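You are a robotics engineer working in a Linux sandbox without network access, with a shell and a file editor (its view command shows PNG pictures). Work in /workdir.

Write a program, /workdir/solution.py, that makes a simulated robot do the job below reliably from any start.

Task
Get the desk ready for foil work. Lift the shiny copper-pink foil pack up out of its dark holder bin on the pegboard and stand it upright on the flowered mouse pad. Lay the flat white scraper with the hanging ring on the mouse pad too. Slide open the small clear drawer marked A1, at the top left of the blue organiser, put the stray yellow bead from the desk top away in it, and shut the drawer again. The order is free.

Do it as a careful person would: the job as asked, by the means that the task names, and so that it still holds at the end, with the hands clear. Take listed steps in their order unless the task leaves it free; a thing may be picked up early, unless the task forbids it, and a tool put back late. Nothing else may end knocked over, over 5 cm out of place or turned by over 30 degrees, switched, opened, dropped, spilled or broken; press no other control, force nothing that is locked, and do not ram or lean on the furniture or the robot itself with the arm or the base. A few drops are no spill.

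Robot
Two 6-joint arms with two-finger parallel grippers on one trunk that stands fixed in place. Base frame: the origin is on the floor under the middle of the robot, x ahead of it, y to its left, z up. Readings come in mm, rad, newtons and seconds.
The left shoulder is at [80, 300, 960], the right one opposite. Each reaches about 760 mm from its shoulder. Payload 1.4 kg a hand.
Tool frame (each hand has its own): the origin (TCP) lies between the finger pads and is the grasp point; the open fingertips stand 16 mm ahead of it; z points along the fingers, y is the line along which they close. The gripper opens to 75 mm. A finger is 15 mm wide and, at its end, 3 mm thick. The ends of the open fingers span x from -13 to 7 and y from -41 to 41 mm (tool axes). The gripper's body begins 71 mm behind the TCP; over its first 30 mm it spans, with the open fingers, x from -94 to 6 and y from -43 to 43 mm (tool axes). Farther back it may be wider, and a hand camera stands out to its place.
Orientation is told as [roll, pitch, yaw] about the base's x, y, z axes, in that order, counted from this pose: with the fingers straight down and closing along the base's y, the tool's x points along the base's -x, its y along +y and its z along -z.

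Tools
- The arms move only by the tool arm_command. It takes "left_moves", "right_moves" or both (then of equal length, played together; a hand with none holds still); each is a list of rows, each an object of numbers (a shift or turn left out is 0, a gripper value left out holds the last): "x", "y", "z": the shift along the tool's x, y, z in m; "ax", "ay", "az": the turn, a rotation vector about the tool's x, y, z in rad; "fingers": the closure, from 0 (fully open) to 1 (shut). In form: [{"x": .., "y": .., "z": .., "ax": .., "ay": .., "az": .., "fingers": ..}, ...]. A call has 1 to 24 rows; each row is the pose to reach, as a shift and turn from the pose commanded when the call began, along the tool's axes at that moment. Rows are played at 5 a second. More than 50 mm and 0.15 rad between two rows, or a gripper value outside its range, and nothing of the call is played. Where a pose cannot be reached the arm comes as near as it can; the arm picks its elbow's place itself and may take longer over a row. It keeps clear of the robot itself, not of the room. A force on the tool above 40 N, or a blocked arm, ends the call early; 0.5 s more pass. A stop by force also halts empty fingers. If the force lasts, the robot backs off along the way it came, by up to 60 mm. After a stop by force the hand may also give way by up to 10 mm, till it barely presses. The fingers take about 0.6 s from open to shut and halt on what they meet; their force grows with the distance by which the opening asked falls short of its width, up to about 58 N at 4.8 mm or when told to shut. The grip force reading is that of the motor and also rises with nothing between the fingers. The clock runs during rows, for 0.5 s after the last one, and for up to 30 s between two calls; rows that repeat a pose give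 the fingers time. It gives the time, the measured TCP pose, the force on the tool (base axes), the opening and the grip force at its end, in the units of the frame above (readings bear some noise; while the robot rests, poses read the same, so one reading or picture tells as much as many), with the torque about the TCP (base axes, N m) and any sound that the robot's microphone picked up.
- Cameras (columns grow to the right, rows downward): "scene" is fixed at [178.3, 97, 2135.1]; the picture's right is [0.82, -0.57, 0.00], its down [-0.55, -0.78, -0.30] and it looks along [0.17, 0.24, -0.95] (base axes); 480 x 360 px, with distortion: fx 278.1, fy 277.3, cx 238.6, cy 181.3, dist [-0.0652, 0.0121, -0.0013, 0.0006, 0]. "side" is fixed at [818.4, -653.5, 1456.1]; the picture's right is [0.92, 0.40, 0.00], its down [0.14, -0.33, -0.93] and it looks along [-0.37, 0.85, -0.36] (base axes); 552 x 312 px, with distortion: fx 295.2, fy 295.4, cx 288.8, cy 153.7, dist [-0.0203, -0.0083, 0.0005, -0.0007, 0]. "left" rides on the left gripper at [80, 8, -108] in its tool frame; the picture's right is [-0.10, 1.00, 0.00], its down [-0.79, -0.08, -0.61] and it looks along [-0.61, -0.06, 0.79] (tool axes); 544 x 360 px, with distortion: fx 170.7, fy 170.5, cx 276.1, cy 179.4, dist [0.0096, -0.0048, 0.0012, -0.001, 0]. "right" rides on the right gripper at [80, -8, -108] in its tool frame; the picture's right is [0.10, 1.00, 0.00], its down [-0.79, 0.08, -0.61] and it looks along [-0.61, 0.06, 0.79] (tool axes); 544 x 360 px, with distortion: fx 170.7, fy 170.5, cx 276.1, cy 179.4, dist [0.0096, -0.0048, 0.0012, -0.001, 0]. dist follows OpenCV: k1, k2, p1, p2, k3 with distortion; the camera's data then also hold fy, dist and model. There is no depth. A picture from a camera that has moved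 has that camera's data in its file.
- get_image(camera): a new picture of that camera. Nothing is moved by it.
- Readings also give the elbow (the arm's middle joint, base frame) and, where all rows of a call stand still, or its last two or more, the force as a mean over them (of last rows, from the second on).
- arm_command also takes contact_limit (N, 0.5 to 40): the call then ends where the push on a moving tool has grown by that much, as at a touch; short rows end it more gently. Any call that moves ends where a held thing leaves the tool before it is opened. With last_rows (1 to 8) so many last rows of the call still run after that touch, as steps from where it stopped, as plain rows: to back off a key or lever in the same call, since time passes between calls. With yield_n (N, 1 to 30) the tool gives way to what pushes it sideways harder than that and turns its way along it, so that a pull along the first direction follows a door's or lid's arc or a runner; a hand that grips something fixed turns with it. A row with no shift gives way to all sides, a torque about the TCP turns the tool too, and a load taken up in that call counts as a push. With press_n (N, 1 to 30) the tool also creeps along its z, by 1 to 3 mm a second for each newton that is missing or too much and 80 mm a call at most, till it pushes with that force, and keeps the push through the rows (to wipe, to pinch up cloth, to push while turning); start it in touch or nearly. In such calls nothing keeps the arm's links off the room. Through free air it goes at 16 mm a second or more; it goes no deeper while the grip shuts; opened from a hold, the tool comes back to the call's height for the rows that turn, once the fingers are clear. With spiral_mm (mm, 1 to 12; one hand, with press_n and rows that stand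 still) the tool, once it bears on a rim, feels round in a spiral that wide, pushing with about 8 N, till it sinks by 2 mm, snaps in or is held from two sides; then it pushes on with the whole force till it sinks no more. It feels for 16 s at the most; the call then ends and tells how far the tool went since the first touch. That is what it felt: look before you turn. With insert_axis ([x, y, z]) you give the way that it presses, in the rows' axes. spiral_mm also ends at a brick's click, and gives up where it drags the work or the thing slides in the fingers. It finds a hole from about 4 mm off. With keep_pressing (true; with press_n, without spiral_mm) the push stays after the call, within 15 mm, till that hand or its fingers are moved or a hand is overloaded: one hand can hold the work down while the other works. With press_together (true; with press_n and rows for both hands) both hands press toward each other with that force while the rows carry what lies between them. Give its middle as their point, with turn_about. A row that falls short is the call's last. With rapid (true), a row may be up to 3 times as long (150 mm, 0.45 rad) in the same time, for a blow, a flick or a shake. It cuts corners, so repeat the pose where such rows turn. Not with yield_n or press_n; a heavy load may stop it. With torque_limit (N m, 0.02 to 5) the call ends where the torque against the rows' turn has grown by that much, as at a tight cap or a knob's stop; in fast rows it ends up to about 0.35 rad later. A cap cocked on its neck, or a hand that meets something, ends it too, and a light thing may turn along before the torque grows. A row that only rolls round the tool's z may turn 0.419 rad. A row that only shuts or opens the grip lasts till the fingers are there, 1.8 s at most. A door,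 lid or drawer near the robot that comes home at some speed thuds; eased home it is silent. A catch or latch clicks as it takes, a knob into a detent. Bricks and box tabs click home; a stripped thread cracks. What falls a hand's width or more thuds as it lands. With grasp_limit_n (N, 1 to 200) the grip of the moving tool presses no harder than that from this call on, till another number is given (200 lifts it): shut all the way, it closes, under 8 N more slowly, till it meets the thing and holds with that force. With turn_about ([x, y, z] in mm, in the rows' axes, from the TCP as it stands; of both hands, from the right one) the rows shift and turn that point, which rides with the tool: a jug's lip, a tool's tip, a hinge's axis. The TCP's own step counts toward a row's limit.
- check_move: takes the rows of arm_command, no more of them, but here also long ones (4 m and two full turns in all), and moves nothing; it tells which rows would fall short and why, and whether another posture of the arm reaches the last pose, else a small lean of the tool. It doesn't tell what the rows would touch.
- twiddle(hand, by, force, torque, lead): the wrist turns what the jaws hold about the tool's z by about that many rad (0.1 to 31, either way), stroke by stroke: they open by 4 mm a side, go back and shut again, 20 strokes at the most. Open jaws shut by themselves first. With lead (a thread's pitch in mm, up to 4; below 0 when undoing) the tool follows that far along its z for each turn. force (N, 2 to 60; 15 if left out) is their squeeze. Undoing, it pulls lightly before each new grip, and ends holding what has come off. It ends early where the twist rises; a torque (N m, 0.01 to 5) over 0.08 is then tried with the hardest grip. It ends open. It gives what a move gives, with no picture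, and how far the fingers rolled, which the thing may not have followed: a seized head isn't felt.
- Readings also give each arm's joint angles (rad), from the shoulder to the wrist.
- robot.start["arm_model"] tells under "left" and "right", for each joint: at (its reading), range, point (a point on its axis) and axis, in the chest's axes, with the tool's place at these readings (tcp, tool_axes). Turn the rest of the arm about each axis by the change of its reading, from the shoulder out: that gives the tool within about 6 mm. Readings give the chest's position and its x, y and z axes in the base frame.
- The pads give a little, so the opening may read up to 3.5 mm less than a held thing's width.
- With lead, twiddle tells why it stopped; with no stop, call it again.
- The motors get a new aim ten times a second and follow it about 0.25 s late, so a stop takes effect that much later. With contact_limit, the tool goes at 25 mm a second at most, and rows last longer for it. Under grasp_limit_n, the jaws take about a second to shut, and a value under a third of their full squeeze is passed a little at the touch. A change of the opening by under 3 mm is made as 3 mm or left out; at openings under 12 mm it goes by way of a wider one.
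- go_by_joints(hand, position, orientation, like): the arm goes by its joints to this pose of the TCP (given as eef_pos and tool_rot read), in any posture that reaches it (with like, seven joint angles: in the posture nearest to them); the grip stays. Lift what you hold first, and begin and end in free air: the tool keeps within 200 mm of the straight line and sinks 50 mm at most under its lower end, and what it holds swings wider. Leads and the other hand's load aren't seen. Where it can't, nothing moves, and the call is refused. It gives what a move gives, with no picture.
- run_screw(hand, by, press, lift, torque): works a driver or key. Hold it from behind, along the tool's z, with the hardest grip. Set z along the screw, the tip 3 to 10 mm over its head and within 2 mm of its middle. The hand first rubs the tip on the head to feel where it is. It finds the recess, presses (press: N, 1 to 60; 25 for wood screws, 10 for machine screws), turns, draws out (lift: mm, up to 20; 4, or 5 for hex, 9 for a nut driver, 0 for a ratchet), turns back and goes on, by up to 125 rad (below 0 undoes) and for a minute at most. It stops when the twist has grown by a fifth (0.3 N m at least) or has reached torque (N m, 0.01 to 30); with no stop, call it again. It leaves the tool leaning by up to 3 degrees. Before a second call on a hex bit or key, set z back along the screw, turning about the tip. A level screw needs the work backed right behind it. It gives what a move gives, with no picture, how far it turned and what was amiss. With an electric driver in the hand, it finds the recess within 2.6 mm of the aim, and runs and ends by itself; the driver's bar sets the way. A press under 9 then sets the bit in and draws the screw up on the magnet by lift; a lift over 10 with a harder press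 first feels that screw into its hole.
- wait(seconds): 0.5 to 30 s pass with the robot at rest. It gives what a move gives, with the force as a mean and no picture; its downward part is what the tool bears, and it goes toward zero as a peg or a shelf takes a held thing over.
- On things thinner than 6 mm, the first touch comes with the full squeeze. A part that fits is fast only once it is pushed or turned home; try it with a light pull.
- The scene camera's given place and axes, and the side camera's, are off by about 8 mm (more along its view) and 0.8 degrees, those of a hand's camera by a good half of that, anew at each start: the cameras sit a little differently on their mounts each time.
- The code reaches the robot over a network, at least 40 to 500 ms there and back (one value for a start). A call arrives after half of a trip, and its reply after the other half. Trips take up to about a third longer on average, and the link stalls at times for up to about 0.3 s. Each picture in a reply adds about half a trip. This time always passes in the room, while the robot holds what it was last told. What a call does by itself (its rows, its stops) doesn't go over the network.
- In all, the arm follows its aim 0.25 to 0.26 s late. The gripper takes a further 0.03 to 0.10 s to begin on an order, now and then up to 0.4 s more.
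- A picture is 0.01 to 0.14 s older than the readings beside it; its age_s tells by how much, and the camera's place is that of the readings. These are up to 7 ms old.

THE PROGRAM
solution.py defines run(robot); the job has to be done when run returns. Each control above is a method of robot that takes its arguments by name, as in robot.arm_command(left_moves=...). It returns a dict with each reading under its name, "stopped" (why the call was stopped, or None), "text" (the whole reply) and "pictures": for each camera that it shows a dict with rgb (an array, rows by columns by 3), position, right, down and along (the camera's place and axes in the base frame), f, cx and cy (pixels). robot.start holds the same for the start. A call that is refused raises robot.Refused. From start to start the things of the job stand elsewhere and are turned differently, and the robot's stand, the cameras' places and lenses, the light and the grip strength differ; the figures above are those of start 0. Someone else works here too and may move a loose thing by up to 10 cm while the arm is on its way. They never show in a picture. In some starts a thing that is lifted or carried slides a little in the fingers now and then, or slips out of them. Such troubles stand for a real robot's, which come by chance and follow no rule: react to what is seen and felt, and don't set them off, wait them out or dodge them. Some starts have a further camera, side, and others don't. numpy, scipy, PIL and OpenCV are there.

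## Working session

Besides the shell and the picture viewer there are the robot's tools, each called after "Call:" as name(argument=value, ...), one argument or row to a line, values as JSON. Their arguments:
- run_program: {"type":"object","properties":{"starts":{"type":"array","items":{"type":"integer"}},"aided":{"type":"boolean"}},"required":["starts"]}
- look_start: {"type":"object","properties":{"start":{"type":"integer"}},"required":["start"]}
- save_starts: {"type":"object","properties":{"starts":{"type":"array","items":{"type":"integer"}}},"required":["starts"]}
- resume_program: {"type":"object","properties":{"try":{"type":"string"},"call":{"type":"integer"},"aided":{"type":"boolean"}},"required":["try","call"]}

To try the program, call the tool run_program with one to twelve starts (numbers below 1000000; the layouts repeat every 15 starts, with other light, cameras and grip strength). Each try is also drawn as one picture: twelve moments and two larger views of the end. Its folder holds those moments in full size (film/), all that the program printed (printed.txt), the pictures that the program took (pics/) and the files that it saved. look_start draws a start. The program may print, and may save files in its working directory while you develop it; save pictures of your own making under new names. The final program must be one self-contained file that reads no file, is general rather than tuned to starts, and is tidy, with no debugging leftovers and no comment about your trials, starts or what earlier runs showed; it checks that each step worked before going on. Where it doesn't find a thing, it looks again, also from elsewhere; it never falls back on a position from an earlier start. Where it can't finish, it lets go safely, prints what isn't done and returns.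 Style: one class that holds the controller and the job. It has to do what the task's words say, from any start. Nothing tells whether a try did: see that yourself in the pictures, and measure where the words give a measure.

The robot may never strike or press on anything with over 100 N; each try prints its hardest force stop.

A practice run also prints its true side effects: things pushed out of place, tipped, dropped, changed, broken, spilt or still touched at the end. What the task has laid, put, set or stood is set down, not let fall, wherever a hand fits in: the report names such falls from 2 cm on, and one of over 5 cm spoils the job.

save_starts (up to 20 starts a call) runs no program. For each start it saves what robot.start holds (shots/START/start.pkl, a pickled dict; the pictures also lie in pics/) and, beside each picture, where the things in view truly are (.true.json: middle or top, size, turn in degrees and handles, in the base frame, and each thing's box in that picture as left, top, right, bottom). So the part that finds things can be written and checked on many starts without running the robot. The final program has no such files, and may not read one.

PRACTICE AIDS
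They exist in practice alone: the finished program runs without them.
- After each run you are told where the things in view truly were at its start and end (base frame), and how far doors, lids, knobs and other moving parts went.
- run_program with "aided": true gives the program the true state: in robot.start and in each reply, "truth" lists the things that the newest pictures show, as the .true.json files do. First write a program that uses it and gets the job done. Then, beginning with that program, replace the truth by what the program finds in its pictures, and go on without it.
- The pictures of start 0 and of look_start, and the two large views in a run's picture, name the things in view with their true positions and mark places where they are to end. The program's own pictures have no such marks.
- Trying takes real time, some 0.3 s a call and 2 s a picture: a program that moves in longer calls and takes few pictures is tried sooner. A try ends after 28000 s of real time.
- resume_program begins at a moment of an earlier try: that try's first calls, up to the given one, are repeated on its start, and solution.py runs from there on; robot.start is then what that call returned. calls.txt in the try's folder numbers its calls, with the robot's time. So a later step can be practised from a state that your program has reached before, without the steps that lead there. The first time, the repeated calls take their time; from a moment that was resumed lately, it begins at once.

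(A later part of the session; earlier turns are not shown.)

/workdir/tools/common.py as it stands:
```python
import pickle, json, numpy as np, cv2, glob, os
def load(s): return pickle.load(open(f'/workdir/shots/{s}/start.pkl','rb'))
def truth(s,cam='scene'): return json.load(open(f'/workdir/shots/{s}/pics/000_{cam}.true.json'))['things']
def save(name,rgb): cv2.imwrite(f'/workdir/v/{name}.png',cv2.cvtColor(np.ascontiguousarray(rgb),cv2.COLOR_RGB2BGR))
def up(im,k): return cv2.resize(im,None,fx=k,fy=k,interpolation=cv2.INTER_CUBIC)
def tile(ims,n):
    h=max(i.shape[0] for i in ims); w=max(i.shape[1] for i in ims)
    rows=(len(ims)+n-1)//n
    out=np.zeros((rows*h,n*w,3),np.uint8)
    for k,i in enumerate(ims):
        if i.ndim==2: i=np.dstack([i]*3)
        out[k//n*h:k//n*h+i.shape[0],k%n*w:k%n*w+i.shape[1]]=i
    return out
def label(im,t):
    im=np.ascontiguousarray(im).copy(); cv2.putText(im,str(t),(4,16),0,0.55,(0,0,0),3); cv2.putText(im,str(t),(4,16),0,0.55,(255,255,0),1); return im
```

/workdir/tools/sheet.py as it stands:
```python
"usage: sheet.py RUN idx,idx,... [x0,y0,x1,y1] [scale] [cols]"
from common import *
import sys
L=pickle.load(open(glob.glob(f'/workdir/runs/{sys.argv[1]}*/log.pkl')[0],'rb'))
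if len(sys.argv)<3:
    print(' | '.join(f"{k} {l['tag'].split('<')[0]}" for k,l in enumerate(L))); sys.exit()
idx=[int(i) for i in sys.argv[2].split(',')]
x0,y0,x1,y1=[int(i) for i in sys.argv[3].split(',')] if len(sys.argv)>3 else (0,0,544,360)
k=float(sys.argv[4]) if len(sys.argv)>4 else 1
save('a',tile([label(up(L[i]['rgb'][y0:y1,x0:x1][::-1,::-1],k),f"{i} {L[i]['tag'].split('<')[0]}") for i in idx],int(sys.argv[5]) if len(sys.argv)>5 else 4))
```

```bash
cd /workdir; cat src/v_desk.py src/v_pack.py src/z_dev.py; cat lib.py sheet.py common.py
```

```text
PAD = np.array([125.0, 95.0])
PAD_THICKNESS = 3.0
BEAD_RADIUS, BEAD_HEIGHT = 10.5, 17.0
SCRAPER_HALF, SCRAPER_WIDTH, RING_PLACE, RING_RADIUS = 58.0, 17.0, -43.0, 15.0


def hand_mask(view, mount, opening):
    """True where the hand's own body or fingers fill the picture."""
    finger = np.vstack([FINGER, [(7, 66, -64), (-40, 68, -71), (-50, 38.6, -40)]]) - [0, (75 - opening) / 2, 0]
    body = np.array([(x, y, z) for x in (6, -94) for y in (-48, 48) for z in (-66, -100)], float)
    mask = np.zeros(view.rgb.shape[:2], np.uint8)
    for part in (finger, finger * [1, -1, 1], np.vstack([body, body * [1, 1, 0] - [0, 0, 125]])):
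        pixels = project(view, mount, part)
        cv2.fillConvexPoly(mask, cv2.convexHull(pixels[pixels[:, 0] > -500].round().astype(np.int32)), 1)
    return cv2.dilate(mask, np.ones((7, 7))) > 0


def balanced(view):
    """The picture with its colour cast taken out, judged by its light, greyish parts."""
    pixels = view.rgb[::4, ::4].reshape(-1, 3)
    top = pixels.max(1)
    grey = pixels[(np.ptp(pixels, axis=1) < 0.2 * top) & (top > 90) & (top < 245)]
    cast = np.median(grey / grey.mean(1, keepdims=True), 0) if len(grey) > 200 else np.ones(3)
    return (view.rgb / cast).astype(np.float32)


def plan_view(view, image, centre, half, step, height):
    """The image redrawn as seen from above on a level plane, what of it was in sight, and the places."""
    ticks = np.arange(-half, half + step / 2, step)
    x, y = np.meshgrid(centre[0] + ticks, centre[1] + ticks)
    places = np.dstack([x, y, np.full_like(x, height)])
    pixels = project(view, view.pose, places).astype(np.float32)
    sight = places - view.pose[:3, 3]
    seen = in_picture(view, pixels) & (-sight[..., 2] > 0.18 * np.linalg.norm(sight, axis=2))
    seen &= cv2.remap(view.hidden.astype(np.uint8), pixels, None, cv2.INTER_NEAREST) == 0
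    return cv2.remap(image, pixels, None, cv2.INTER_LINEAR), seen, places


def find_pad(view, centre, desk):
    """The mouse pad's pose (x along its length), and the share of its outline that was seen."""
    step = 4.0
    rgb, seen, places = plan_view(view, balanced(view), centre, 440, step, desk + PAD_THICKNESS)
    red, green, blue = np.moveaxis(rgb, 2, 0)
    tint = (np.maximum(red, blue) - green) / (green + 30)
    coloured = (tint > 0.075) & (red > 0.8 * green) & (rgb.max(2) > 35) & seen
    bare = (np.ptp(rgb, axis=2) < 0.06 * (green + 30)) & (green > 60) & seen
    inside, outside = coloured - 1.5 * bare, 1.0 * bare - coloured
    grid = np.dstack(np.meshgrid(*[np.arange(-45, 46) * step] * 2))

    def score(angle):
        beyond = np.max(np.abs(grid @ turn(angle * UP)[:2, :2]) - PAD, 2)
        within = np.clip(0.5 - beyond / step, 0, 1) * np.where(beyond > -16, 1, 0.3)
        border = np.clip(0.5 + beyond / step, 0, 1) * (beyond < 16)
        total = cv2.filter2D(inside, -1, within, borderType=cv2.BORDER_CONSTANT)
        total += cv2.filter2D(outside, -1, border, borderType=cv2.BORDER_CONSTANT)
        return total.max(), np.unravel_index(total.argmax(), total.shape), angle

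    rough = max(map(score, np.arange(0, np.pi, np.pi / 36)), key=lambda s: s[0])[2]
    _, spot, angle = max(map(score, rough + np.linspace(-0.06, 0.06, 9)), key=lambda s: s[0])
    pose = level_frame(places[spot], angle)
    ticks = np.linspace(-0.9, 0.9, 14)
    shares = []
    for axis, sign in np.ndindex(2, 2):
        side = np.zeros((len(ticks), 3))
        side[:, 1 - axis] = ticks * PAD[1 - axis]
        agree = np.ones(len(ticks), bool)
        for shift, kind in ((-9, coloured), (9, seen & ~coloured)):
            side[:, axis] = (2 * sign - 1) * (PAD[axis] + shift)
            agree &= sample(kind.astype(np.float32), (carry(pose, side) - places[0, 0])[:, :2] / step) > 0.5
        shares.append(agree.mean())
    shares = np.reshape(shares, (2, 2))
    enough = shares.max(1).min() > 0.4 and np.sum(shares > 0.25) >= 3 and shares.mean() > 0.45
    view.q = shares.ravel().round(2).tolist()
    return pose if enough else None


def yellow_blobs(view):
    """Middle, radius (as an angle) and evenness of shading of each round yellow patch."""
    rgb = cv2.GaussianBlur(balanced(view), (0, 0), 0.6)
    red, green, blue = np.moveaxis(rgb, 2, 0)
    yellow = (green - blue > 0.36 * green + 6) & (green > 0.68 * red) & (green < 1.03 * red)
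    blobs = []
    for outline in outlines(yellow, 14):
        hull = cv2.convexHull(outline)
        mask = cv2.fillConvexPoly(np.zeros(yellow.shape, np.uint8), hull, 1) > 0
        pixels = np.argwhere(mask)[:, ::-1]
        if not in_picture(view, pixels, 1).all():
            continue
        way = rays(view, view.pose, pixels)
        weight = (way @ view.pose[:3, 2]) ** 3
        middle = unit(weight @ way)
        spread = np.sqrt(np.linalg.eigvalsh(np.cov((way - middle).T, aweights=weight))[1:])
        shades = red[mask]
        blobs.append(SimpleNamespace(
            way=middle, radii=2 * spread, cut=view.hidden[mask].any(),
            even=np.percentile(shades, 10) / np.percentile(shades, 90)))
    return blobs


def find_bead(view, level):
    """Where the bead's middle is, if it lies on that level; the pad's flat yellow flower hearts don't count."""
    found = []
    for blob in yellow_blobs(view):
        if blob.way[2] > -0.2 or blob.even > 0.85:
            continue
        reach = (level + BEAD_HEIGHT / 2 - view.pose[2, 3]) / blob.way[2]
        sizes = blob.radii * reach / BEAD_RADIUS
        if reach < 750 and sizes[0] > 0.65 and 0.8 < sizes[1] < 1.25:
            found.append((abs(sizes[1] - 1) + blob.even, view.pose[:3, 3] + reach * blob.way))
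    return min(found, key=lambda f: f[0])[1] if found else None


def band_pass(image, seen):
    weight = seen.astype(np.float32)
    fine, wide = (cv2.GaussianBlur(image * weight, (0, 0), s) / (cv2.GaussianBlur(weight, (0, 0), s) + 1e-4)
                  for s in (1.0, 5.0))
    return (fine - wide) * weight


def scraper_pattern():
    """Places on and around the scraper, from the ring's middle, and how light each looks beside its neighbours."""
    x, y = np.meshgrid(np.arange(-40.0, 126), np.arange(-40.0, 41))
    radius = np.hypot(x, y)
    bar = np.maximum(np.abs(y) - SCRAPER_WIDTH / 2, np.maximum(RING_RADIUS + 1 - x, x - SCRAPER_HALF + RING_PLACE))
    beyond = np.minimum(bar, radius - RING_RADIUS + 0.5)
    image = np.clip(0.5 - beyond, 0, 1) - 1.6 * np.clip(9 - radius, 0, 1)
    pattern = band_pass(cv2.GaussianBlur(image.astype(np.float32), (0, 0), 0.8), beyond < 99)
    keep = (beyond < 8) & (x % 2 == 0) & (y % 2 == 0)
    return np.column_stack([x[keep], y[keep]]), pattern[keep]


def find_scraper(view, centre, half, level):
    """The scraper's pose (x from the ring to the blade's end), if it lies on that level."""
    rgb, seen, places = plan_view(view, balanced(view), centre, half, 1.0, level + 5)
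    light = np.log(rgb.min(2) + 20)
    image = np.clip(band_pass(light, seen), -0.25, 0.25)
    smooth = cv2.GaussianBlur(light, (0, 0), 1.5)
    rim = [np.roll(smooth, (round(12 * np.sin(a)), round(12 * np.cos(a))), (0, 1)) for a in np.arange(8) * np.pi / 4]
    ring = (np.sort(rim, 0)[1] - cv2.GaussianBlur(light, (0, 0), 3)) * seen
    peaks = np.argwhere((ring == cv2.dilate(ring, np.ones((15, 15)))) & (ring > 0.02))
    peaks = peaks[np.argsort(-ring[tuple(peaks.T)])[:25]]
    spots, pattern = scraper_pattern()
    on_bar = spots[:, 0] > RING_RADIUS + 3

    def placed(x):
        return x[:2] + spots @ np.array([[np.cos(x[2]), np.sin(x[2])], [-np.sin(x[2]), np.cos(x[2])]])

    def likeness(x):
        values = sample(image, placed(x))
        ring_part, bar_part = (values[k] @ pattern[k] / (np.linalg.norm(values[k]) * np.linalg.norm(pattern[k]) + 0.3)
                               for k in (~on_bar, on_bar))
        return min(ring_part, bar_part) * 0.4 + 0.2 * ring_part + 0.4 * bar_part

    starts = [max((np.array([c, r, a]) for a in np.arange(0, 2 * np.pi, 0.07)), key=likeness) for r, c in peaks]
    best, found = 0.5, None
    for start in sorted(starts, key=likeness)[-3:]:
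        fit = minimize(lambda x: -likeness(x), start, method="Nelder-Mead", options={
            "initial_simplex": start + np.vstack([np.zeros(3), np.diag([2, 2, 0.04])]), "xatol": 0.02})
        body = placed(fit.x)[on_bar & (np.abs(spots[:, 1]) < 5) & (pattern > 0)]
        colour = np.array([np.median(sample(rgb[..., k], body)) for k in range(3)])
        if -fit.fun > best and colour.min() > max(70, 0.85 * colour.max()):
            best, found = -fit.fun, fit.x
    view.q = round(best, 2)
    if found is None:
        return None
    middle = places[0, 0] + [found[0], found[1], -1] - RING_PLACE * heading(found[2])
    return level_frame(middle, found[2])


# Half the foil pack's width, thickness and height; its frame has z along its height.
PACK = np.array([30.0, 12.5, 65.0])
FOIL_FRINGE = 1.0  # pixels by which the foil's colour falls short of its outline
PACK_CORNERS = np.array([(2 * np.array(signs) - 1) * (PACK - 3 + 3 * axis)
                         for signs in np.ndindex(2, 2, 2) for axis in np.eye(3)])


def copper(view):
    """From 0 to 1, how much each pixel has the foil's colour."""
    red, green, blue = np.moveaxis(cv2.GaussianBlur(balanced(view), (0, 0), 0.6), 2, 0)
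    warmth = red - blue
    strength = np.clip(warmth / (0.3 * np.minimum(red, 0.8 * np.percentile(red, 60)) + 4), 0, 1)
    off_hue = np.abs(green - blue - 0.22 * warmth) - 0.12 * warmth
    return strength * np.clip((6 - off_hue) / 4, 0, 1) * ~view.hidden


def pack_outline(view, pose):
    """Points along the pack's outline in its own frame, their pixels, and the normals that point into it."""
    pixels = project(view, view.pose, carry(pose, PACK_CORNERS))
    order = cv2.convexHull(pixels.astype(np.float32), returnPoints=False).ravel()
    points, tangents = [], []
    for a, b in zip(PACK_CORNERS[order], PACK_CORNERS[np.roll(order, -1)]):
        count = int(np.linalg.norm(b - a) / 2.5) - 2
        points += [a + (b - a) * (k + 1.5) / (count + 2) for k in range(count)]
        tangents += [unit(b - a)] * count
    points, tangents = np.array(points).reshape(-1, 3), np.array(tangents).reshape(-1, 3)
    pixels, across = normals(view, view.pose, carry(pose, points), tangents @ pose[:3, :3].T)
    return points, pixels, -across


def fit_pack(view, guess, spread):
    """Pulls a guess of the pack's pose onto its outline; spread is the doubt in each shift and turn."""
    image, change = copper(view), np.zeros(6)
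    free = cv2.erode((~view.hidden).astype(np.float32), np.ones((5, 5)))
    for span in (12, 7, 4, 3, 2.5):
        points, pixels, across = pack_outline(view, nudged(guess, change * spread))
        seen, good = edge_steps(image, pixels, across, span, 0.22)
        good &= in_picture(view, seen, 3) & (sample(free, seen) > 0.9) & (sample(image, seen - 3 * across) < 0.45)
        if good.sum() < 20:
            return None

        def misses(x):
            off = project(view, view.pose, carry(nudged(guess, x * spread), points[good])) - seen[good]
            return np.r_[(np.sum(off * across[good], 1) + FOIL_FRINGE) / 1.2, x]

        fit = least_squares(misses, change, loss="soft_l1")
        change = fit.x
    on_line = points[good][np.abs(fit.fun[:-6]) < 1.2]
    sides = [np.sum((sign * on_line[:, 0] > PACK[0] - 3.5) & (np.abs(on_line[:, 2]) < PACK[2] - 4)) for sign in (1, -1)]
    view.q = (sides, len(on_line), int(good.sum()))
    return nudged(guess, change * spread) if min(sides) >= 6 and len(on_line) > 0.7 * good.sum() else None


def wall_heading(view, towards):
    """The heading into the wall that lies roughly that way, from the level and upright edges on it."""
    grey = np.clip(255 * np.sqrt(view.rgb.mean(2) / 255), 0, 255).astype(np.uint8)
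    ends = cv2.createLineSegmentDetector().detect(grey)[0].reshape(-1, 2, 2)
    ends = ends[sample(view.hidden.astype(np.float32), ends.mean(1)) < 0.5]
    first, second = (rays(view, view.pose, ends[:, k]) for k in (0, 1))
    planes = np.cross(first, second)
    length = np.linalg.norm(planes, axis=1)
    keep = (length > 0.07) & (unit(first + second) @ heading(towards) > 0.6)
    angles = towards + np.arange(-0.6, 0.6, 0.005)
    lines = np.vstack([[heading(angle + np.pi / 2) for angle in angles], UP])
    votes = []
    for roll in np.arange(-0.06, 0.06, 0.004):
        slant = np.abs(unit(planes[keep]) @ turn(roll * heading(towards)) @ lines.T)
        votes.append(length[keep] @ np.exp(-(np.minimum(slant[:, :-1], slant[:, -1:]) / 0.012) ** 2))
    return angles[np.max(votes, 0).argmax()]


def find_shelved_pack(view):
    """The pose of the pack that sticks up out of a dark bin (y into the wall)."""
    mask = cv2.morphologyEx((copper(view) > 0.5).astype(np.uint8), cv2.MORPH_OPEN, np.ones((3, 3)))
    mask = cv2.morphologyEx(mask, cv2.MORPH_CLOSE, np.ones((3, 3)))
    for outline in sorted(outlines(mask, 120), key=cv2.contourArea, reverse=True)[:6]:
        way = rays(view, view.pose, outline)
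        towards = np.arctan2(*way.mean(0)[1::-1])
        ahead = way @ heading(towards)
        across, rise = way @ heading(towards + np.pi / 2) / ahead, way[:, 2] / ahead
        reach = 2 * PACK[0] / np.ptp(np.percentile(across, [3, 97]))
        if not 0.7 < np.ptp(rise) / np.ptp(across) < 2 or reach > 700:
            continue
        wall = wall_heading(view, towards)
        middle = view.pose[:3, 3] + (reach + PACK[1]) * heading(towards) + (reach * rise.max() - PACK[2]) * UP
        pose = fit_pack(view, level_frame(middle, wall - np.pi / 2), np.array([30, 30, 20, 0.01, 0.01, 0.04]))
        if pose is not None:
            foot, beside = (project(view, view.pose, carry(pose, [(x, -30, z) for z in zs for x in xs])) for xs, zs in (
                ((-15, 0, 15), (-40, -28)), ((-50, 50), (10, 25, 40))))
            if np.median(sample(view.rgb.max(2), foot)) < 0.75 * np.median(sample(view.rgb.max(2), beside)):
                return pose
    return None


import pickle, traceback, inspect
np.set_printoptions(precision=1, suppress=True, linewidth=170)


def where():
    names = [f.function + ':' + str(f.lineno) for f in inspect.stack()[2:8] if f.function not in ('run', '<module>', 'play', 'look', 'move', 'go', 'settle', 'lower', 'fingers', 'travel') and 'solution' in f.filename]
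    return '<'.join(names[:2])


class Spy:
    def __init__(s, robot):
        s.r = robot; s.start = robot.start; s.last = robot.start; s.pic = None; s.truth = None; s.n = 0
    def __getattr__(s, k):
        return getattr(s.r, k)
    def arm_command(s, **k):
        s.n += 1; s.last = s.r.arm_command(**k); return s.last
    def get_image(s, **k):
        s.n += 1; r = s.r.get_image(**k); s.truth = r.get('truth'); return r


class Dev(FoilDesk):
    def __init__(s, robot):
        s.log = []; s.out = open('trace.txt', 'w'); s.quiet = False
        super().__init__(Spy(robot))
    def say(s, *a):
        print(*a, file=s.out, flush=True)
    def play(s, aims, opening=None, **o):
        ok = super().play(aims, opening, **o); r = s.robot.last
        if not s.quiet or not ok:
            s.say(f"#{s.robot.n} t{r['clock']:.0f}", where(), 'at', s.tool[:3, 3], np.round(s.angles_of(s.tool)), 'lag', difference(s.reading, s.aim)[:3], 'F', r['left_contact_force'], 'w', r['left_width'], r['left_grip_force'], o or '', '' if ok else 'STOP ' + (r['stopped'] or r['text'][-200:])[:110], [l for l in r['text'].split('\n') if 'sound' in l or 'heard' in l] or '')
        return ok
    def settle(s, goal, *a, **k):
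        n = s.robot.n; s.quiet = True; ok = super().settle(goal, *a, **k); s.quiet = False; r = s.robot.last
        s.say(f"#{s.robot.n} t{r['clock']:.0f}", where(), 'settle', ok, s.robot.n - n, 'err', difference(s.tool, goal)[:3], 'lead', difference(s.aim, s.reading)[:3], 'F', r['left_contact_force'], 'w', r['left_width'])
        return ok
    def look(s):
        v = super().look()
        s.log.append(dict(tag=where(), rgb=v.rgb.astype(np.uint8), lens=v.lens, dist=v.dist, pose=v.pose, tool=s.tool, mount=s.mount, opening=s.opening, truth=s.robot.truth, joints=s.joints,
                          state={k: x for k, x in s.__dict__.items() if k in ('organiser', 'desk', 'pad', 'bead', 'scraper', 'pack', 'drawer_out', 'offsets', 'held', 'label')}))
        s.say(f'#{s.robot.n} LOOK', len(s.log) - 1, where())
        return v


def run(robot):
    d = Dev(robot)
    try:
        d.run()
    except Exception:
        d.say(traceback.format_exc()); print(traceback.format_exc()[-500:])
    pickle.dump(d.log, open('log.pkl', 'wb'))cat: lib.py: No such file or directory
cat: sheet.py: No such file or directory
cat: common.py: No such file or directory
```

```bash
cd /workdir; ls tools exp runs | head -100; cat tools/lib.py tools/sheet.py tools/common.py; cat tools/h11.py
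```

```text
exp:
base.py
e1.py
e2.py
e3.py
e4.py

runs:
002_start0
003_start1
003_start13
003_start4
003_start5
003_start8
004_start0
004_start1
005_start0
006_start1
006_start11
006_start13
006_start3
006_start5
006_start7
007_start1

tools:
A.pkl
cal.pkl
common.py
g1.py
g10.py
g11.py
g2.py
g3.py
g4.py
g5.py
g6.py
g7.py
g8.py
g9.py
h1.py
h10.py
h11.py
h2.py
h3.py
h4.py
h5.py
h6.py
h7.py
h8.py
h9.py
kin.py
lib.py
sheet.py
import sys; sys.path.insert(0,'/workdir/tools')
from common import *
import time
for f in sorted(glob.glob('/workdir/src/v_*.py'),key=lambda f:(not f.endswith('v_base.py'),f)): exec(compile(open(f).read(),f,'exec'))
np.set_printoptions(precision=1,suppress=True,linewidth=170)
def logs(pat): 
    for f in sorted(glob.glob(f'/workdir/runs/{pat}/log.pkl')): yield int(f.split('start')[1].split('/')[0]),pickle.load(open(f,'rb'))
def th(T,n): 
    r=[t for t in T if t['name']==n]; return r[0] if r else None
def hd(a): return np.array([np.cos(np.radians(a)),np.sin(np.radians(a)),0])
from kin import rpy,Arm,tool
def nominal(d,h='left'):
    v=make_view(d['pictures'][h]); return inverse(frame(d[h+'_eef_pos'],rpy(d[h+'_tool_rot'])))@v.pose
def calibrated(s,L,only=None,verbose=False):
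    "sets l['v'], l['cam'] (calibrated pose), l['tool']"
    d=load(s); nom=nominal(d); ch=make_chain(d['arm_model']['left'],np.array(d['chest position']))
    tips=[[],[]];sight=[]
    for l in L:
        v=l['v']=make_view(l['pic'])
        l['q']=solve(ch,v.pose@inverse(nom),np.array(l['read']['left_joint angles'])[JOINTS])[0]
        c=find_organiser(v) if only is None or l['tag'] in only else None
        l['c']=c
        if c is not None: sight.append((l['q'],c))
    m=fit_mount([l['v'] for l in L if l['read']['left_width']>74.5],nom)
    off,O=fit_offsets(ch,m,sight)
    if verbose: print(s,'mount',m[:3,3]-nom[:3,3],'off',np.degrees(off),'O',O[:3,3],np.degrees(np.arctan2(O[1,0],O[0,0])).round(1),'handle err',carry(O,[37.75,-12,-32])-th(truth(s),'bead organiser drawer')['handles'][0])
    for l in L: l['tool']=forward(ch,l['q']+off); l['cam']=l['tool']@m
    return off,O,m
exec(compile(open('/workdir/src/w_job.py').read(),'w_job.py','exec'))
def runs(pat):
    for f in sorted(glob.glob(f'/workdir/runs/{pat}/log.pkl')): yield f.split('/')[-2],pickle.load(open(f,'rb'))
def vw(l):
    v=SimpleNamespace(rgb=l['rgb'].astype(np.float32),lens=l['lens'],dist=l['dist'],pose=l['pose'],q=None); v.hidden=hand_mask(v,l['mount'],l['opening']); return v
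"usage: sheet.py RUN idx,idx,... [x0,y0,x1,y1] [scale] [cols]"
from common import *
import sys
L=pickle.load(open(glob.glob(f'/workdir/runs/{sys.argv[1]}*/log.pkl')[0],'rb'))
if len(sys.argv)<3:
    print(' | '.join(f"{k} {l['tag'].split('<')[0]}" for k,l in enumerate(L))); sys.exit()
idx=[int(i) for i in sys.argv[2].split(',')]
x0,y0,x1,y1=[int(i) for i in sys.argv[3].split(',')] if len(sys.argv)>3 else (0,0,544,360)
k=float(sys.argv[4]) if len(sys.argv)>4 else 1
save('a',tile([label(up(L[i]['rgb'][y0:y1,x0:x1][::-1,::-1],k),f"{i} {L[i]['tag'].split('<')[0]}") for i in idx],int(sys.argv[5]) if len(sys.argv)>5 else 4))
import pickle, json, numpy as np, cv2, glob, os
def load(s): return pickle.load(open(f'/workdir/shots/{s}/start.pkl','rb'))
def truth(s,cam='scene'): return json.load(open(f'/workdir/shots/{s}/pics/000_{cam}.true.json'))['things']
def save(name,rgb): cv2.imwrite(f'/workdir/v/{name}.png',cv2.cvtColor(np.ascontiguousarray(rgb),cv2.COLOR_RGB2BGR))
def up(im,k): return cv2.resize(im,None,fx=k,fy=k,interpolation=cv2.INTER_CUBIC)
def tile(ims,n):
    h=max(i.shape[0] for i in ims); w=max(i.shape[1] for i in ims)
    rows=(len(ims)+n-1)//n
    out=np.zeros((rows*h,n*w,3),np.uint8)
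    for k,i in enumerate(ims):
        if i.ndim==2: i=np.dstack([i]*3)
        out[k//n*h:k//n*h+i.shape[0],k%n*w:k%n*w+i.shape[1]]=i
    return out
def label(im,t):
    im=np.ascontiguousarray(im).copy(); cv2.putText(im,str(t),(4,16),0,0.55,(0,0,0),3); cv2.putText(im,str(t),(4,16),0,0.55,(255,255,0),1); return im
from lib import *
ims=[]
for n,L in runs('00[56]*'):
    ks=[k for k,l in enumerate(L) if l['tag'].startswith('take_pack:1144')]
    if not ks: continue
    k0=ks[0]; p=find_shelved_pack(vw(L[k0-3])); held=inverse(L[k0-1]['tool'])@p
    print(n,'held',held[:3,3])
    for k in range(k0-2,len(L)):
        l=L[k]; v=vw(l); T=th(l['truth'],'foil flake pack')
        g=l['tool']@held if k0<=k<len(L)-2 else (p if k<k0 else last); last=g
        f=fit_pack(v,g,np.array([8,8,8,.1,.1,.1]))
        if k-k0 in(1,3,4,5,9): continue
        s=None
        if f is not None:
            a=heading(np.radians(yaw_of(g[:3,1]))); b=np.cross(UP,a); d=difference(f,g); s=np.array([d[:3]@a,d[:3]@b,d[2],d[3:]@a*57,d[3:]@b*57,d[5]*57])
        print('  ',k-k0,s,v.q and ([int(x) for x in v.q[0]],)+v.q[1:],'tilt',np.degrees(np.arccos(g[2,2])).round(),T and T['tilt'])
        if k-k0 in (7,8,10,12): ims.append(label(np.vstack([l['rgb'][:250,170:380],np.dstack([(copper(v)*255).astype(np.uint8)[:250,170:380]]*3)]),f'{n[-7:]} {k-k0}'))
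save('a',tile(ims,8))
```

```bash
cd /workdir; cut -c1-230 runs/006_start5/trace.txt | head -150
```

```text
#1 t2 calibrate:854 at [ 319.5  230.6 1000. ] [10. 45.] lag [-0.5  0.7  0. ] F [2.2, 0.2, 2.3] w 75.0 0.1   
#2 LOOK 0 take_view:847<calibrate:855
#3 t4 calibrate:854 at [279.3 169.6 979.3] [-0. 55.] lag [-0.7 -0.3 -0.7] F [1.4, -0.4, 2.6] w 75.0 0.1   
#4 LOOK 1 take_view:847<calibrate:855
#5 t7 calibrate:866 at [533.3  88.7 935.8] [ 2. 36.] lag [-2.2 -1.7  5.4] F [-6.3, 2.7, -1.2] w 75.0 0.1   
#6 LOOK 2 take_view:847<calibrate:867
#7 t9 calibrate:866 at [588.7  72.4 897.5] [-12.  51.] lag [-0.7 -0.9  7.1] F [-1.5, 0.0, 2.6] w 75.0 0.0   
#8 LOOK 3 take_view:847<calibrate:867
#9 t11 calibrate:866 at [559.5 158.3 903. ] [12. 80.] lag [2.7 0.5 2.6] F [1.2, -0.1, 1.5] w 75.0 0.0   
#10 LOOK 4 take_view:847<calibrate:867
#11 t14 calibrate:866 at [556.4 156.5 898.7] [55. 45.] lag [-0.4 -1.4 -1.7] F [1.1, -1.2, 0.7] w 75.0 0.0   
#12 LOOK 5 take_view:847<calibrate:867
#13 t19 calibrate:866 at [511.4 182.2 918.8] [10. 57.] lag [-0.4  2.6 -1.6] F [-2.3, 2.7, 0.8] w 75.0 0.0   
#14 LOOK 6 take_view:847<calibrate:867
#15 t21 calibrate:866 at [527.1 168.7 926.6] [27. 45.] lag [-1.8  0.5 -3.8] F [-3.4, 1.7, -0.8] w 75.0 0.1   
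#16 LOOK 7 take_view:847<calibrate:867
#17 t24  at [304.6 234.1 970.5] [-15.  20.] lag [ 3.1 -1.1  0.2] F [-0.2, -1.1, -0.9] w 75.0 0.0   
#18 LOOK 8 
#19 t28 face_drawer:990<open_drawer:995 at [601.8 219.5 906.6] [28. 64.] lag [-2.3  3.2 -1.9] F [-7.7, 4.5, 0.6] w 44.0 0.1   
#20 LOOK 9 face_drawer:991<open_drawer:995
#21 t30 open_drawer:997 at [633.9 229.9 909.5] [29. 65.] lag [ 0.6 -0.8  1.7] F [-5.5, 2.2, 0.4] w 44.0 0.0   
#21 t30 open_drawer:998 settle True 0 err [ 0.6 -0.8  1.7] lead [-0.6  0.8 -1.7] F [-5.5, 2.2, 0.4] w 44.0
#22 LOOK 10 open_drawer:999
#23 t32 open_drawer:1000 at [646.9 238.6 911.1] [29. 65.] lag [-0.1 -2.5  3.1] F [-5.0, 1.7, 0.5] w 44.0 0.1   
#36 t42 open_drawer:1001 settle True 13 err [-1.  -0.  -0.4] lead [ 1.7  1.5 10.7] F [-1.7, 0.4, -1.7] w 44.0
#37 t44 open_drawer:1002 at [648.9 241.6 908.2] [28. 64.] lag [ -0.6  -2.  -10. ] F [2.0, -1.7, 0.6] w 21.0 57.8 {'grasp_limit_n': 200}  
#38 LOOK 11 open_drawer:1003
#39 t48 open_drawer:1008 at [580.6 200.7 908. ] [28. 65.] lag [10.6  2.3 -0.4] F [7.9, 0.1, -0.6] w 20.8 58.0   
#40 t49 open_drawer:1009 settle True 1 err [ 2.1 -2.  -0.6] lead [-10.6   0.2   0.9] F [9.1, -2.0, 0.1] w 20.8
#41 LOOK 12 open_drawer:1011
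#42 t52 open_drawer:1012 at [572.6 197.4 907.6] [29. 65.] lag [11.   0.9 -1.3] F [-0.7, 0.0, 0.4] w 43.8 0.0 {'grasp_limit_n': 200}  
#43 t53 open_drawer:1013 at [538.4 179.3 904. ] [28. 64.] lag [ 3.8 -0.4 -3.9] F [4.0, -1.3, -1.2] w 43.8 0.0   
#44 LOOK 13 open_drawer:1014
#45 t57 search:885<locate:899 at [381.3 101.9 908.5] [-31.  25.] lag [ 1.3  1.3 -0.3] F [-3.7, 2.8, -1.1] w 43.8 0.0   
#46 LOOK 14 search:886<locate:899
#47 t59 pick:941<put_bead_in_drawer:1036 at [381.  101.8 908.5] [-32.  25.] lag [ 0.8  0.9 -0.2] F [-3.4, 3.4, -1.7] w 74.8 0.1 {'grasp_limit_n': 200}  
#48 t60 pick:944<put_bead_in_drawer:1036 at [457.7  51.5 799.9] [-32.  15.] lag [2.1 0.7 2.4] F [-4.5, 3.0, 0.5] w 74.8 0.0   
#49 LOOK 15 pick:945<put_bead_in_drawer:1036
#50 t62 pick:955<put_bead_in_drawer:1036 at [458.9  50.8 777.7] [-32.  16.] lag [ 3.1 -0.1  4.2] F [0.6, -1.0, 2.0] w 46.8 0.1   
#51 t62 pick:956<put_bead_in_drawer:1036 settle True 1 err [0.4 0.8 0.1] lead [-2.3 -0.7 -2.7] F [0.3, -0.1, -0.1] w 46.8
#52 t64 pick:957<put_bead_in_drawer:1036 at [454.5  53.4 769.8] [-32.  15.] lag [ 0.5  2.3 -0.3] F [0.8, 0.0, -1.0] w 46.8 0.0 {'contact_limit': 6} STOP stopped in row 3 (left hand): the force on the tool changed by as much as was
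#53 t65 pick:957<put_bead_in_drawer:1036 at [455.9  52.9 768.2] [-32.  15.] lag [1.9 1.8 0.1] F [-1.3, 0.5, 1.0] w 46.8 0.1 {'contact_limit': 8} STOP stopped in row 4 (left hand): the force on the tool changed by as much as was as
#54 t69 pick:957<put_bead_in_drawer:1036 at [458.9  51.1 748.9] [-32.  15.] lag [ 4.1  0.1 -0.2] F [0.1, -1.0, 0.7] w 46.8 0.1 {'contact_limit': 11} STOP stopped in row 16 (left hand): the force on the tool changed by as much as w
#55 LOOK 16 pick:960<put_bead_in_drawer:1036
#60 t73 pick:965<put_bead_in_drawer:1036 settle True 5 err [ 1.3 -0.9 -0.8] lead [-12.7   4.4   2.3] F [4.2, -2.4, -1.6] w 46.8
#61 t76 pick:967<put_bead_in_drawer:1036 at [453.5  51.6 749.1] [-32.  15.] lag [ 9.1 -3.9 -2.3] F [2.6, -0.4, 1.0] w 19.9 22.4 {'grasp_limit_n': 25}  
#62 t78 pick:970<put_bead_in_drawer:1036 at [454.8  53.  784.7] [-32.  15.] lag [ 1.4  1.3 -9.5] F [-0.8, -0.2, -1.4] w 19.9 22.4   
#63 LOOK 17 put_bead_in_drawer:1037
#64 t81 put_bead_in_drawer:1044 at [ 614.8  220.1 1000.6] [29. 41.] lag [ 2.9 -1.8  4.3] F [-9.7, 2.6, -3.3] w 19.9 22.4   
#65 LOOK 18 put_bead_in_drawer:1045
#66 t83 put_bead_in_drawer:1046 at [634.5 233.4 962.6] [29. 41.] lag [-0.6 -0.5  5.1] F [-2.5, -0.6, -0.3] w 19.9 22.6   
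#67 t84 put_bead_in_drawer:1047 settle True 1 err [ 1.6  0.2 -0.9] lead [-1.1  0.2 -3.2] F [5.6, -2.0, 1.7] w 19.9
#68 LOOK 19 put_bead_in_drawer:1048
#69 t86 put_bead_in_drawer:1049 at [634.1 233.7 913.1] [29. 39.] lag [-0.8 -0.2 -9.5] F [-1.8, 0.1, -0.8] w 19.9 22.7   
#70 t87 put_bead_in_drawer:1050 settle True 1 err [ 0.8 -0.1 -0.5] lead [-0.2  0.2  9.1] F [12.3, -2.9, 1.6] w 19.9
#71 LOOK 20 put_bead_in_drawer:1051
#72 t90 put_bead_in_drawer:1052 at [635.7 232.8 916.1] [29. 40.] lag [  0.   -1.2 -10.1] F [1.2, 0.2, 0.2] w 28.9 0.1 {'grasp_limit_n': 200}  
#73 t92 put_bead_in_drawer:1053 at [627.8 232.6 990.2] [28. 41.] lag [1.7 3.5 2.8] F [-6.2, 1.2, -1.7] w 28.9 0.1   
#74 LOOK 21 put_bead_in_drawer:1054
#75 t94 face_drawer:990<shut_drawer:1017 at [530.5 173.3 912.3] [28. 65.] lag [ 3.4 -1.6  3.2] F [-0.5, -0.8, 1.5] w 43.9 0.0   
#76 LOOK 22 face_drawer:991<shut_drawer:1017
#77 t96 shut_drawer:1018 at [554.9 191.7 905.6] [29. 65.] lag [-2.1  1.  -2. ] F [-4.6, 1.1, 1.5] w 37.9 0.0   
#80 t99 shut_drawer:1019 settle True 3 err [ 1.4 -0.4  1.5] lead [-2.5 -0.1 -4.5] F [-2.8, 1.2, 1.4] w 37.9
#81 t103 shut_drawer:1020 at [624.7 224.5 898.1] [28. 63.] lag [-10.5  -9.   -9.6] F [-8.5, -1.3, 0.1] w 37.9 0.1   
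#83 t104 shut_drawer:1021 settle True 2 err [-0.3 -1.8 -2.2] lead [ 9.9 10.9 11.2] F [-8.8, -0.4, 0.0] w 37.9
#84 t107 shut_drawer:1022 at [651.9 239.  898.6] [28. 63.] lag [-9.6 -8.8 -9.1] F [-9.7, -0.6, -0.1] w 37.9 0.1   
#85 t109 shut_drawer:1024 at [606.5 221.2 897.7] [29. 64.] lag [ 2.   4.6 -9.8] F [5.4, -1.6, 0.1] w 37.9 0.0   
#86 LOOK 23 shut_drawer:1025
#87 t112 search:885<locate:899 at [306.8 233.2 970. ] [-14.  21.] lag [ 5.3 -2.  -1.5] F [1.7, -1.6, 0.5] w 37.9 0.1   
#88 LOOK 24 search:886<locate:899
#89 t115 search:885<locate:899 at [406.9 235.5 901.9] [-11.  24.] lag [-4.  -0.4 -2.4] F [-4.3, 0.3, -0.2] w 37.9 0.0   
#90 LOOK 25 search:886<locate:899
#91 t117 pick:941<lay_scraper:1084 at [406.5 235.1 902. ] [-11.  24.] lag [-3.6 -0.7 -1.8] F [-0.5, -0.4, 0.7] w 74.9 0.0 {'grasp_limit_n': 200}  
#92 t120 pick:944<lay_scraper:1084 at [492.1 217.2 797.6] [45. 45.] lag [-0.4  1.4 -0.3] F [-3.8, 2.5, 0.8] w 74.9 0.1   
#93 LOOK 26 pick:945<lay_scraper:1084
#94 t123 pick:955<lay_scraper:1084 at [492.1 213.6 776.8] [45. 45.] lag [0.3 1.4 2.9] F [1.1, 0.5, 0.9] w 43.0 0.0   
#96 t124 pick:956<lay_scraper:1084 settle True 2 err [ 1.  -1.1  0.5] lead [ 0.1 -1.1 -0.5] F [-2.9, 2.8, 1.4] w 43.0
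#97 t128 pick:957<lay_scraper:1084 at [493.8 212.  747.2] [45. 45.] lag [ 1.6  0.8 -0.3] F [0.6, 0.2, 0.1] w 43.0 0.0 {'contact_limit': 6} STOP stopped in row 13 (left hand): the force on the tool changed by as much as was asked; 
#98 LOOK 27 pick:960<lay_scraper:1084
#98 t128 pick:965<lay_scraper:1084 settle True 0 err [ 0.9 -1.  -0.5] lead [-1.8 -1.4 -0.2] F [0.6, 0.2, 0.1] w 43.0
#99 t130 pick:967<lay_scraper:1084 at [493.9 212.  747.2] [45. 45.] lag [ 1.7  0.8 -0.3] F [-2.0, 1.5, 0.8] w 19.0 23.2 {'grasp_limit_n': 25}  
#100 t132 pick:970<lay_scraper:1084 at [489.9 213.8 782.5] [45. 45.] lag [-3.9  1.8 -9.8] F [0.9, 0.5, -2.4] w 19.0 23.0   
#101 LOOK 28 lay_scraper:1085
#102 t136 search:885<locate:899 at [485.1 -36.  907.1] [-38.  25.] lag [3.3 0.9 2.5] F [-6.8, 5.8, -1.7] w 19.0 22.9   
#103 LOOK 29 search:886<locate:899
#104 t138 lay_scraper:1090 at [ 534.7 -114.7  792.5] [-56.  44.] lag [-1.8  2.9 -2.5] F [-5.5, 3.7, 0.6] w 19.0 22.5   
#105 LOOK 30 lay_scraper:1091
#106 t140 lay_scraper:1092 at [ 538.4 -118.7  775.5] [-56.  45.] lag [ 1.8 -1.   5.5] F [1.1, -1.3, 1.7] w 19.0 23.3   
#107 t140 lay_scraper:1093 settle True 1 err [-1.6  0.9 -2.1] lead [ 0.1 -0.  -2.3] F [-10.1, 7.7, 3.2] w 19.0
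#108 t142 lay_scraper:1094 at [ 535.  -115.9  765.3] [-56.  45.] lag [-0.1  0.9  0.6] F [2.0, -0.4, -0.6] w 19.0 22.9 {'contact_limit': 6} STOP stopped in row 2 (left hand): the force on the tool changed by as much as was asked; t
#109 t142 lay_scraper:1094 at [ 535.  -115.9  765.1] [-56.  45.] lag [-0.1  0.9  1.3] F [-0.6, 0.2, -0.3] w 19.0 23.1 {'contact_limit': 8} STOP stopped in row 2 (left hand): the force on the tool changed by as much as was asked; t
#110 t144 lay_scraper:1094 at [ 535.3 -115.3  763.7] [-56.  45.] lag [0.1 1.5 0.9] F [-6.2, 3.7, 0.4] w 19.0 22.6 {'contact_limit': 11} STOP stopped in row 3 (left hand): the force on the tool changed by as much as was asked; the 
#111 t147 lay_scraper:1094 at [ 539.7 -119.7  753.7] [-56.  46.] lag [ 4.2 -2.7  0.7] F [0.9, -0.1, 1.0] w 19.0 22.6 {'contact_limit': 14} STOP stopped in row 12 (left hand): the force on the tool changed by as much as was asked; 
#112 t148 lay_scraper:1095 at [ 539.6 -119.8  753.7] [-56.  46.] lag [ 4.1 -2.8  0.7] F [0.1, 0.5, 0.6] w 45.0 0.0 {'grasp_limit_n': 200}  
#113 t150 lay_scraper:1097 at [ 541.4 -120.2  793.9] [-56.  46.] lag [ 1.9 -0.4 -9.8] F [10.6, -8.2, -2.0] w 45.0 0.1   
#114 LOOK 31 lay_scraper:1098
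#115 t152 take_pack:1120<stand_pack:1171 at [ 541.  -118.8  793.1] [-56.  45.] lag [  1.5   0.9 -10.6] F [-1.6, 0.5, -1.5] w 75.0 0.0 {'grasp_limit_n': 200}  
#117 t158 search:885<take_pack:1121 at [ 230.   421.4 1199.1] [40. 86.] lag [ -1.9   1.  -10. ] F [0.5, -3.1, -5.0] w 75.0 0.1   
#118 LOOK 32 search:886<take_pack:1121
#119 t162 take_pack:1125<stand_pack:1171 at [ 359.   554.  1278.3] [47. 85.] lag [-1.3  3.2 -7.2] F [-0.3, -2.5, -3.1] w 75.0 0.0   
#120 LOOK 33 take_pack:1126<stand_pack:1171
#121 t163 take_pack:1125<stand_pack:1171 at [ 391.4  590.6 1275.7] [46. 84.] lag [ -0.3   1.2 -12.3] F [-2.1, -2.7, -4.9] w 75.0 0.0   
#122 LOOK 34 take_pack:1126<stand_pack:1171
#123 t165 take_pack:1125<stand_pack:1171 at [ 424.9  622.1 1280. ] [46. 85.] lag [-0.1  0.9 -9.3] F [-2.7, -3.5, -4.6] w 75.0 0.1   
#124 LOOK 35 take_pack:1126<stand_pack:1171
#125 t166 take_pack:1136<stand_pack:1171 at [ 427.7  628.7 1283.4] [44. 81.] lag [-1.4  1.4 -5.8] F [-1.8, -2.7, -3.8] w 75.0 0.0   
#126 t167 take_pack:1137<stand_pack:1171 settle True 1 err [-0.7  1.  -1.6] lead [ 1.8 -2.1  6.2] F [-3.0, -2.6, -4.6] w 75.0
#127 LOOK 36 take_pack:1138<stand_pack:1171
#128 t170 take_pack:1139<stand_pack:1171 at [ 451.2  651.2 1283.9] [44. 80.] lag [-2.2  0.1 -5.5] F [-3.0, -3.6, -4.5] w 75.0 0.1   
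#130 t171 take_pack:1140<stand_pack:1171 settle True 2 err [-0.6  0.5  0.4] lead [ 3.6 -1.2  4.6] F [-5.0, -4.1, -7.3] w 75.0
#131 LOOK 37 take_pack:1141<stand_pack:1171
#132 t174 take_pack:1143<stand_pack:1171 at [ 457.3  655.8 1290.1] [44. 80.] lag [-3.6  1.2 -4.5] F [-0.7, 0.1, 0.0] w 59.0 9.6 {'grasp_limit_n': 12}  
#133 LOOK 38 take_pack:1144<stand_pack:1171
#134 t176 take_pack:1148<stand_pack:1171 at [ 451.3  651.1 1290.4] [44. 85.] lag [-0.1  2.  -1.4] F [3.0, 1.6, 5.8] w 59.0 9.2   
#135 LOOK 39 take_pack:1149<stand_pack:1171
#136 t178 take_pack:1148<stand_pack:1171 at [ 448.6  648.8 1291.4] [44. 85.] lag [  2.2   5.1 -18.3] F [-0.2, 0.8, -2.1] w 59.0 9.3   
#137 LOOK 40 take_pack:1149<stand_pack:1171
#138 t180 take_pack:1148<stand_pack:1171 at [ 440.7  642.3 1313.3] [44. 88.] lag [  1.3   5.8 -17.9] F [0.5, 0.3, -1.1] w 59.0 9.0   
#139 LOOK 41 take_pack:1149<stand_pack:1171
#140 t182 take_pack:1148<stand_pack:1171 at [ 431.1  632.4 1335.4] [44. 93.] lag [  1.4   5.8 -16.5] F [0.0, 1.0, -1.0] w 59.0 9.2   
#141 LOOK 42 take_pack:1149<stand_pack:1171
#142 t184 take_pack:1148<stand_pack:1171 at [ 409.1  611.5 1344.8] [44. 94.] lag [  0.7   5.9 -10.8] F [3.3, 3.0, 4.7] w 58.8 8.1   
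#143 LOOK 43 take_pack:1149<stand_pack:1171
#144 t187 take_pack:1148<stand_pack:1171 at [ 378.6  583.2 1341.9] [44. 87.] lag [ -0.2   6.4 -13.1] F [-1.0, 1.3, -1.9] w 58.8 8.5   
#145 LOOK 44 take_pack:1149<stand_pack:1171
#146 t190 stand_pack:1175 at [ 347.4  380.8 1190. ] [15. 79.] lag [-2.2  3.2 -9.1] F [0.6, 2.1, 3.0] w 58.8 8.2   
#147 LOOK 45 stand_pack:1176
#148 t196 stand_pack:1177 at [ 648.7 -159.7  909.2] [-58.  80.] lag [0.8 1.4 1.3] F [-9.6, 7.0, 1.1] w 58.8 8.2   
#149 LOOK 46 stand_pack:1178
#150 t197 stand_pack:1179 at [ 648.  -160.5  867.9] [-58.  80.] lag [0.  0.6 0. ] F [-7.1, 4.6, 1.2] w 58.8 7.9   
#150 t197 stand_pack:1180 settle True 0 err [0.  0.6 0. ] lead [-0.  -0.6 -0. ] F [-7.1, 4.6, 1.2] w 58.8
#151 LOOK 47 stand_pack:1181
#152 t199 stand_pack:1182 at [ 649.4 -159.6  866.4] [-58.  80.] lag [1.4 1.5 0.4] F [9.1, -6.5, -2.1] w 58.8 8.3 {'contact_limit': 6} STOP stopped in row 2 (left hand): the force on the tool changed by as much as was asked; the co
#153 t200 stand_pack:1182 at [ 647.5 -159.8  859.6] [-58.  79.] lag [-0.4  1.4 -0.5] F [-3.0, 2.6, 1.6] w 58.8 8.0 {'contact_limit': 8} STOP stopped in row 1 (left hand): the force on the tool changed by as much as was asked; the 
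#154 t200 stand_pack:1182 at [ 648.4 -160.5  857.7] [-58.  80.] lag [ 0.4  0.7 -0.4] F [-1.4, 1.5, -0.4] w 58.8 8.6 {'contact_limit': 11} STOP stopped in row 2 (left hand): the force on the tool changed by as much as was asked; th
#155 t202 stand_pack:1182 at [ 650.2 -162.8  851.8] [-58.  81.] lag [ 2.2 -1.6  0.3] F [6.3, -4.6, -0.8] w 58.8 8.3 {'contact_limit': 14} STOP stopped in row 7 (left hand): the force on the tool changed by as much as was asked; th
#156 LOOK 48 stand_pack:1183
#157 t205 stand_pack:1184 at [ 650.6 -162.2  851.5] [-58.  81.] lag [ 2.6 -1.  -0. ] F [-1.6, -0.8, 0.0] w 74.8 0.1 {'grasp_limit_n': 200}  
#158 LOOK 49 stand_pack:1185
#159 t209 stand_pack:1187 at [601.9 -88.2 890. ] [-58.  80.] lag [ -0.5  -2.7 -12.3] F [5.0, -3.3, -1.3] w 74.8 0.1   
#160 LOOK 50 stand_pack:1189
#161 t212  at [485.  -40.8 904.8] [-39.  26.] lag [-0.5  0.3  0.9] F [-7.0, 5.3, -1.8] w 74.8 0.1   
#162 LOOK 51 
```

View /workdir/start0/pics/000_side.png

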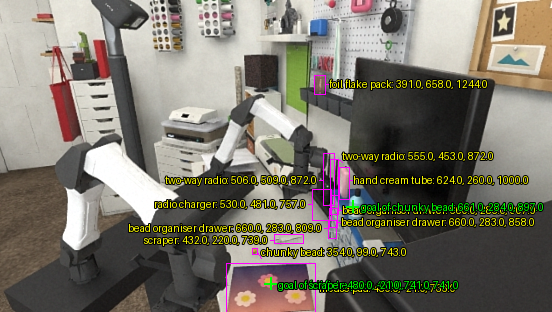

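```bash
cd /workdir; sed -n '50,53p;82,85p;149,152p' runs/006_start5/calls.txt | cut -c1-150; cat exp/base.py | head -60; ls runs/006_start5
```

```text
50 61.7 s arm_command
51 62.5 s arm_command
52 63.6 s arm_command
53 65.1 s arm_command
82 103.7 s arm_command
83 104.5 s arm_command
84 106.7 s arm_command
85 108.9 s arm_command
149 195.6 s get_image
150 197.4 s arm_command
151 197.6 s get_image
152 198.7 s arm_command
import numpy as np, pickle
from scipy.spatial.transform import Rotation as Rot
np.set_printoptions(precision=2,suppress=True,linewidth=160)
R0=np.diag([-1.,1.,-1.])
def rpy(r): return Rot.from_euler('xyz',r).as_matrix()@R0
def tool(yaw,pitch,roll=0):
    "yaw heading deg, pitch = lean from straight down deg, roll about tool z"
    return Rot.from_euler('z',yaw,degrees=True).as_matrix()@Rot.from_euler('y',-pitch,degrees=True).as_matrix()@R0@Rot.from_euler('z',roll,degrees=True).as_matrix()
class Arm:
    def __init__(s,m,chest=(0,0,960)):
        s.idx=[0,1,3,4,5,6]
        s.at=np.array(m['at'])[s.idx]; s.rng=np.array(m['range'])[s.idx]
        s.pt=np.array(m['point'])[s.idx]+chest; s.ax=np.array(m['axis'])[s.idx]; s.ax/=np.linalg.norm(s.ax,axis=1)[:,None]
        s.tcp=np.array(m['tcp'])+chest; s.R=Rot.from_matrix(np.array(m['tool_axes']).T).as_matrix()
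    def fk(s,q,full=False):
        R=np.eye(3);t=np.zeros(3);P=[];A=[]
        for i in range(6):
            P.append(R@s.pt[i]+t);A.append(R@s.ax[i])
            Ri=Rot.from_rotvec(s.ax[i]*(q[i]-s.at[i])).as_matrix()
            t=t+R@(s.pt[i]-Ri@s.pt[i]);R=R@Ri
        p=R@s.tcp+t
        return (p,R@s.R,np.array(P),np.array(A)) if full else (p,R@s.R)
    def ik(s,p,R,q=None):
        q=s.at.copy() if q is None else np.array(q,float)
        for _ in range(100):
            p0,Rq,P,A=s.fk(q,True)
            e=np.r_[p-p0,200*Rot.from_matrix(R@Rq.T).as_rotvec()]
            if np.abs(e).max()<.05: break
            J=np.vstack([np.cross(A,p0-P).T,200*A.T])
            d=J.T@np.linalg.solve(J@J.T+25*np.eye(6),e)
            q=np.clip(q+d*min(1,.3/np.abs(d).max()),s.rng[:,0],s.rng[:,1])
        return q,np.linalg.norm(e)
class Dev:
    def __init__(s,robot):
        s.r=robot; s.last=robot.start; s.log=[]
        s.arm={h:Arm(robot.start['arm_model'][h]) for h in ('left','right')} if 'arm_model' in robot.start else None
        s.cmd={h:s.pose(h) for h in ('left','right')}
        s.truth=robot.start.get('truth')
    def pose(s,h='left'): return np.array(s.last[h+'_eef_pos']),rpy(s.last[h+'_tool_rot'])
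    def q(s,h='left'): return np.array(s.last[h+'_joint angles'])[[0,1,3,4,5,6]]
    def thing(s,n): return [t for t in s.truth if t['name']==n][0]
    def play(s,poses,h='left',fingers=None,**kw):
        for i in range(0,len(poses),24):
            p0,R0_=s.cmd[h]; rows=[]
            for p,R in poses[i:i+24]:
                d=R0_.T@(p-p0)/1000; a=Rot.from_matrix(R0_.T@R).as_rotvec()
                row=dict(zip(('x','y','z','ax','ay','az'),map(float,np.r_[d,a])))
                if fingers is not None: row['fingers']=fingers
                rows.append(row)
            s.last=s.r.arm_command(**{h+'_moves':rows},**kw); s.cmd[h]=(p,R)
            pm,Rm=s.pose(h)
            print('t',s.last['clock'],'cmd',p,'err',pm-p,np.degrees(Rot.from_matrix(Rm@R.T).as_rotvec()),'q',s.q(h),'F',s.last[h+'_contact_force'],'w',s.last[h+'_width'],s.last[h+'_grip_force'],s.last['stopped'],list(s.last['pictures']))
            if s.last['stopped']: print(s.last['text']); s.cmd[h]=s.pose(h); return False
        return True
    def line(s,p,R=None,h='left',step=30,**kw):
        p0,R0_=s.cmd[h]; p=np.array(p,float); R=R0_ if R is None else R
        a=Rot.from_matrix(R@R0_.T).as_rotvec()
        n=int(max(np.linalg.norm(p-p0)/step,np.linalg.norm(a)/.1))+1
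        return s.play([(p0+(p-p0)*k/n,Rot.from_rotvec(a*k/n).as_matrix()@R0_) for k in range(1,n+1)],h,**kw)
    def snap(s,tag,cam='left'):
calls.txt
film
film.png
log.pkl
pics
printed.txt
solution.py
trace.txt
```

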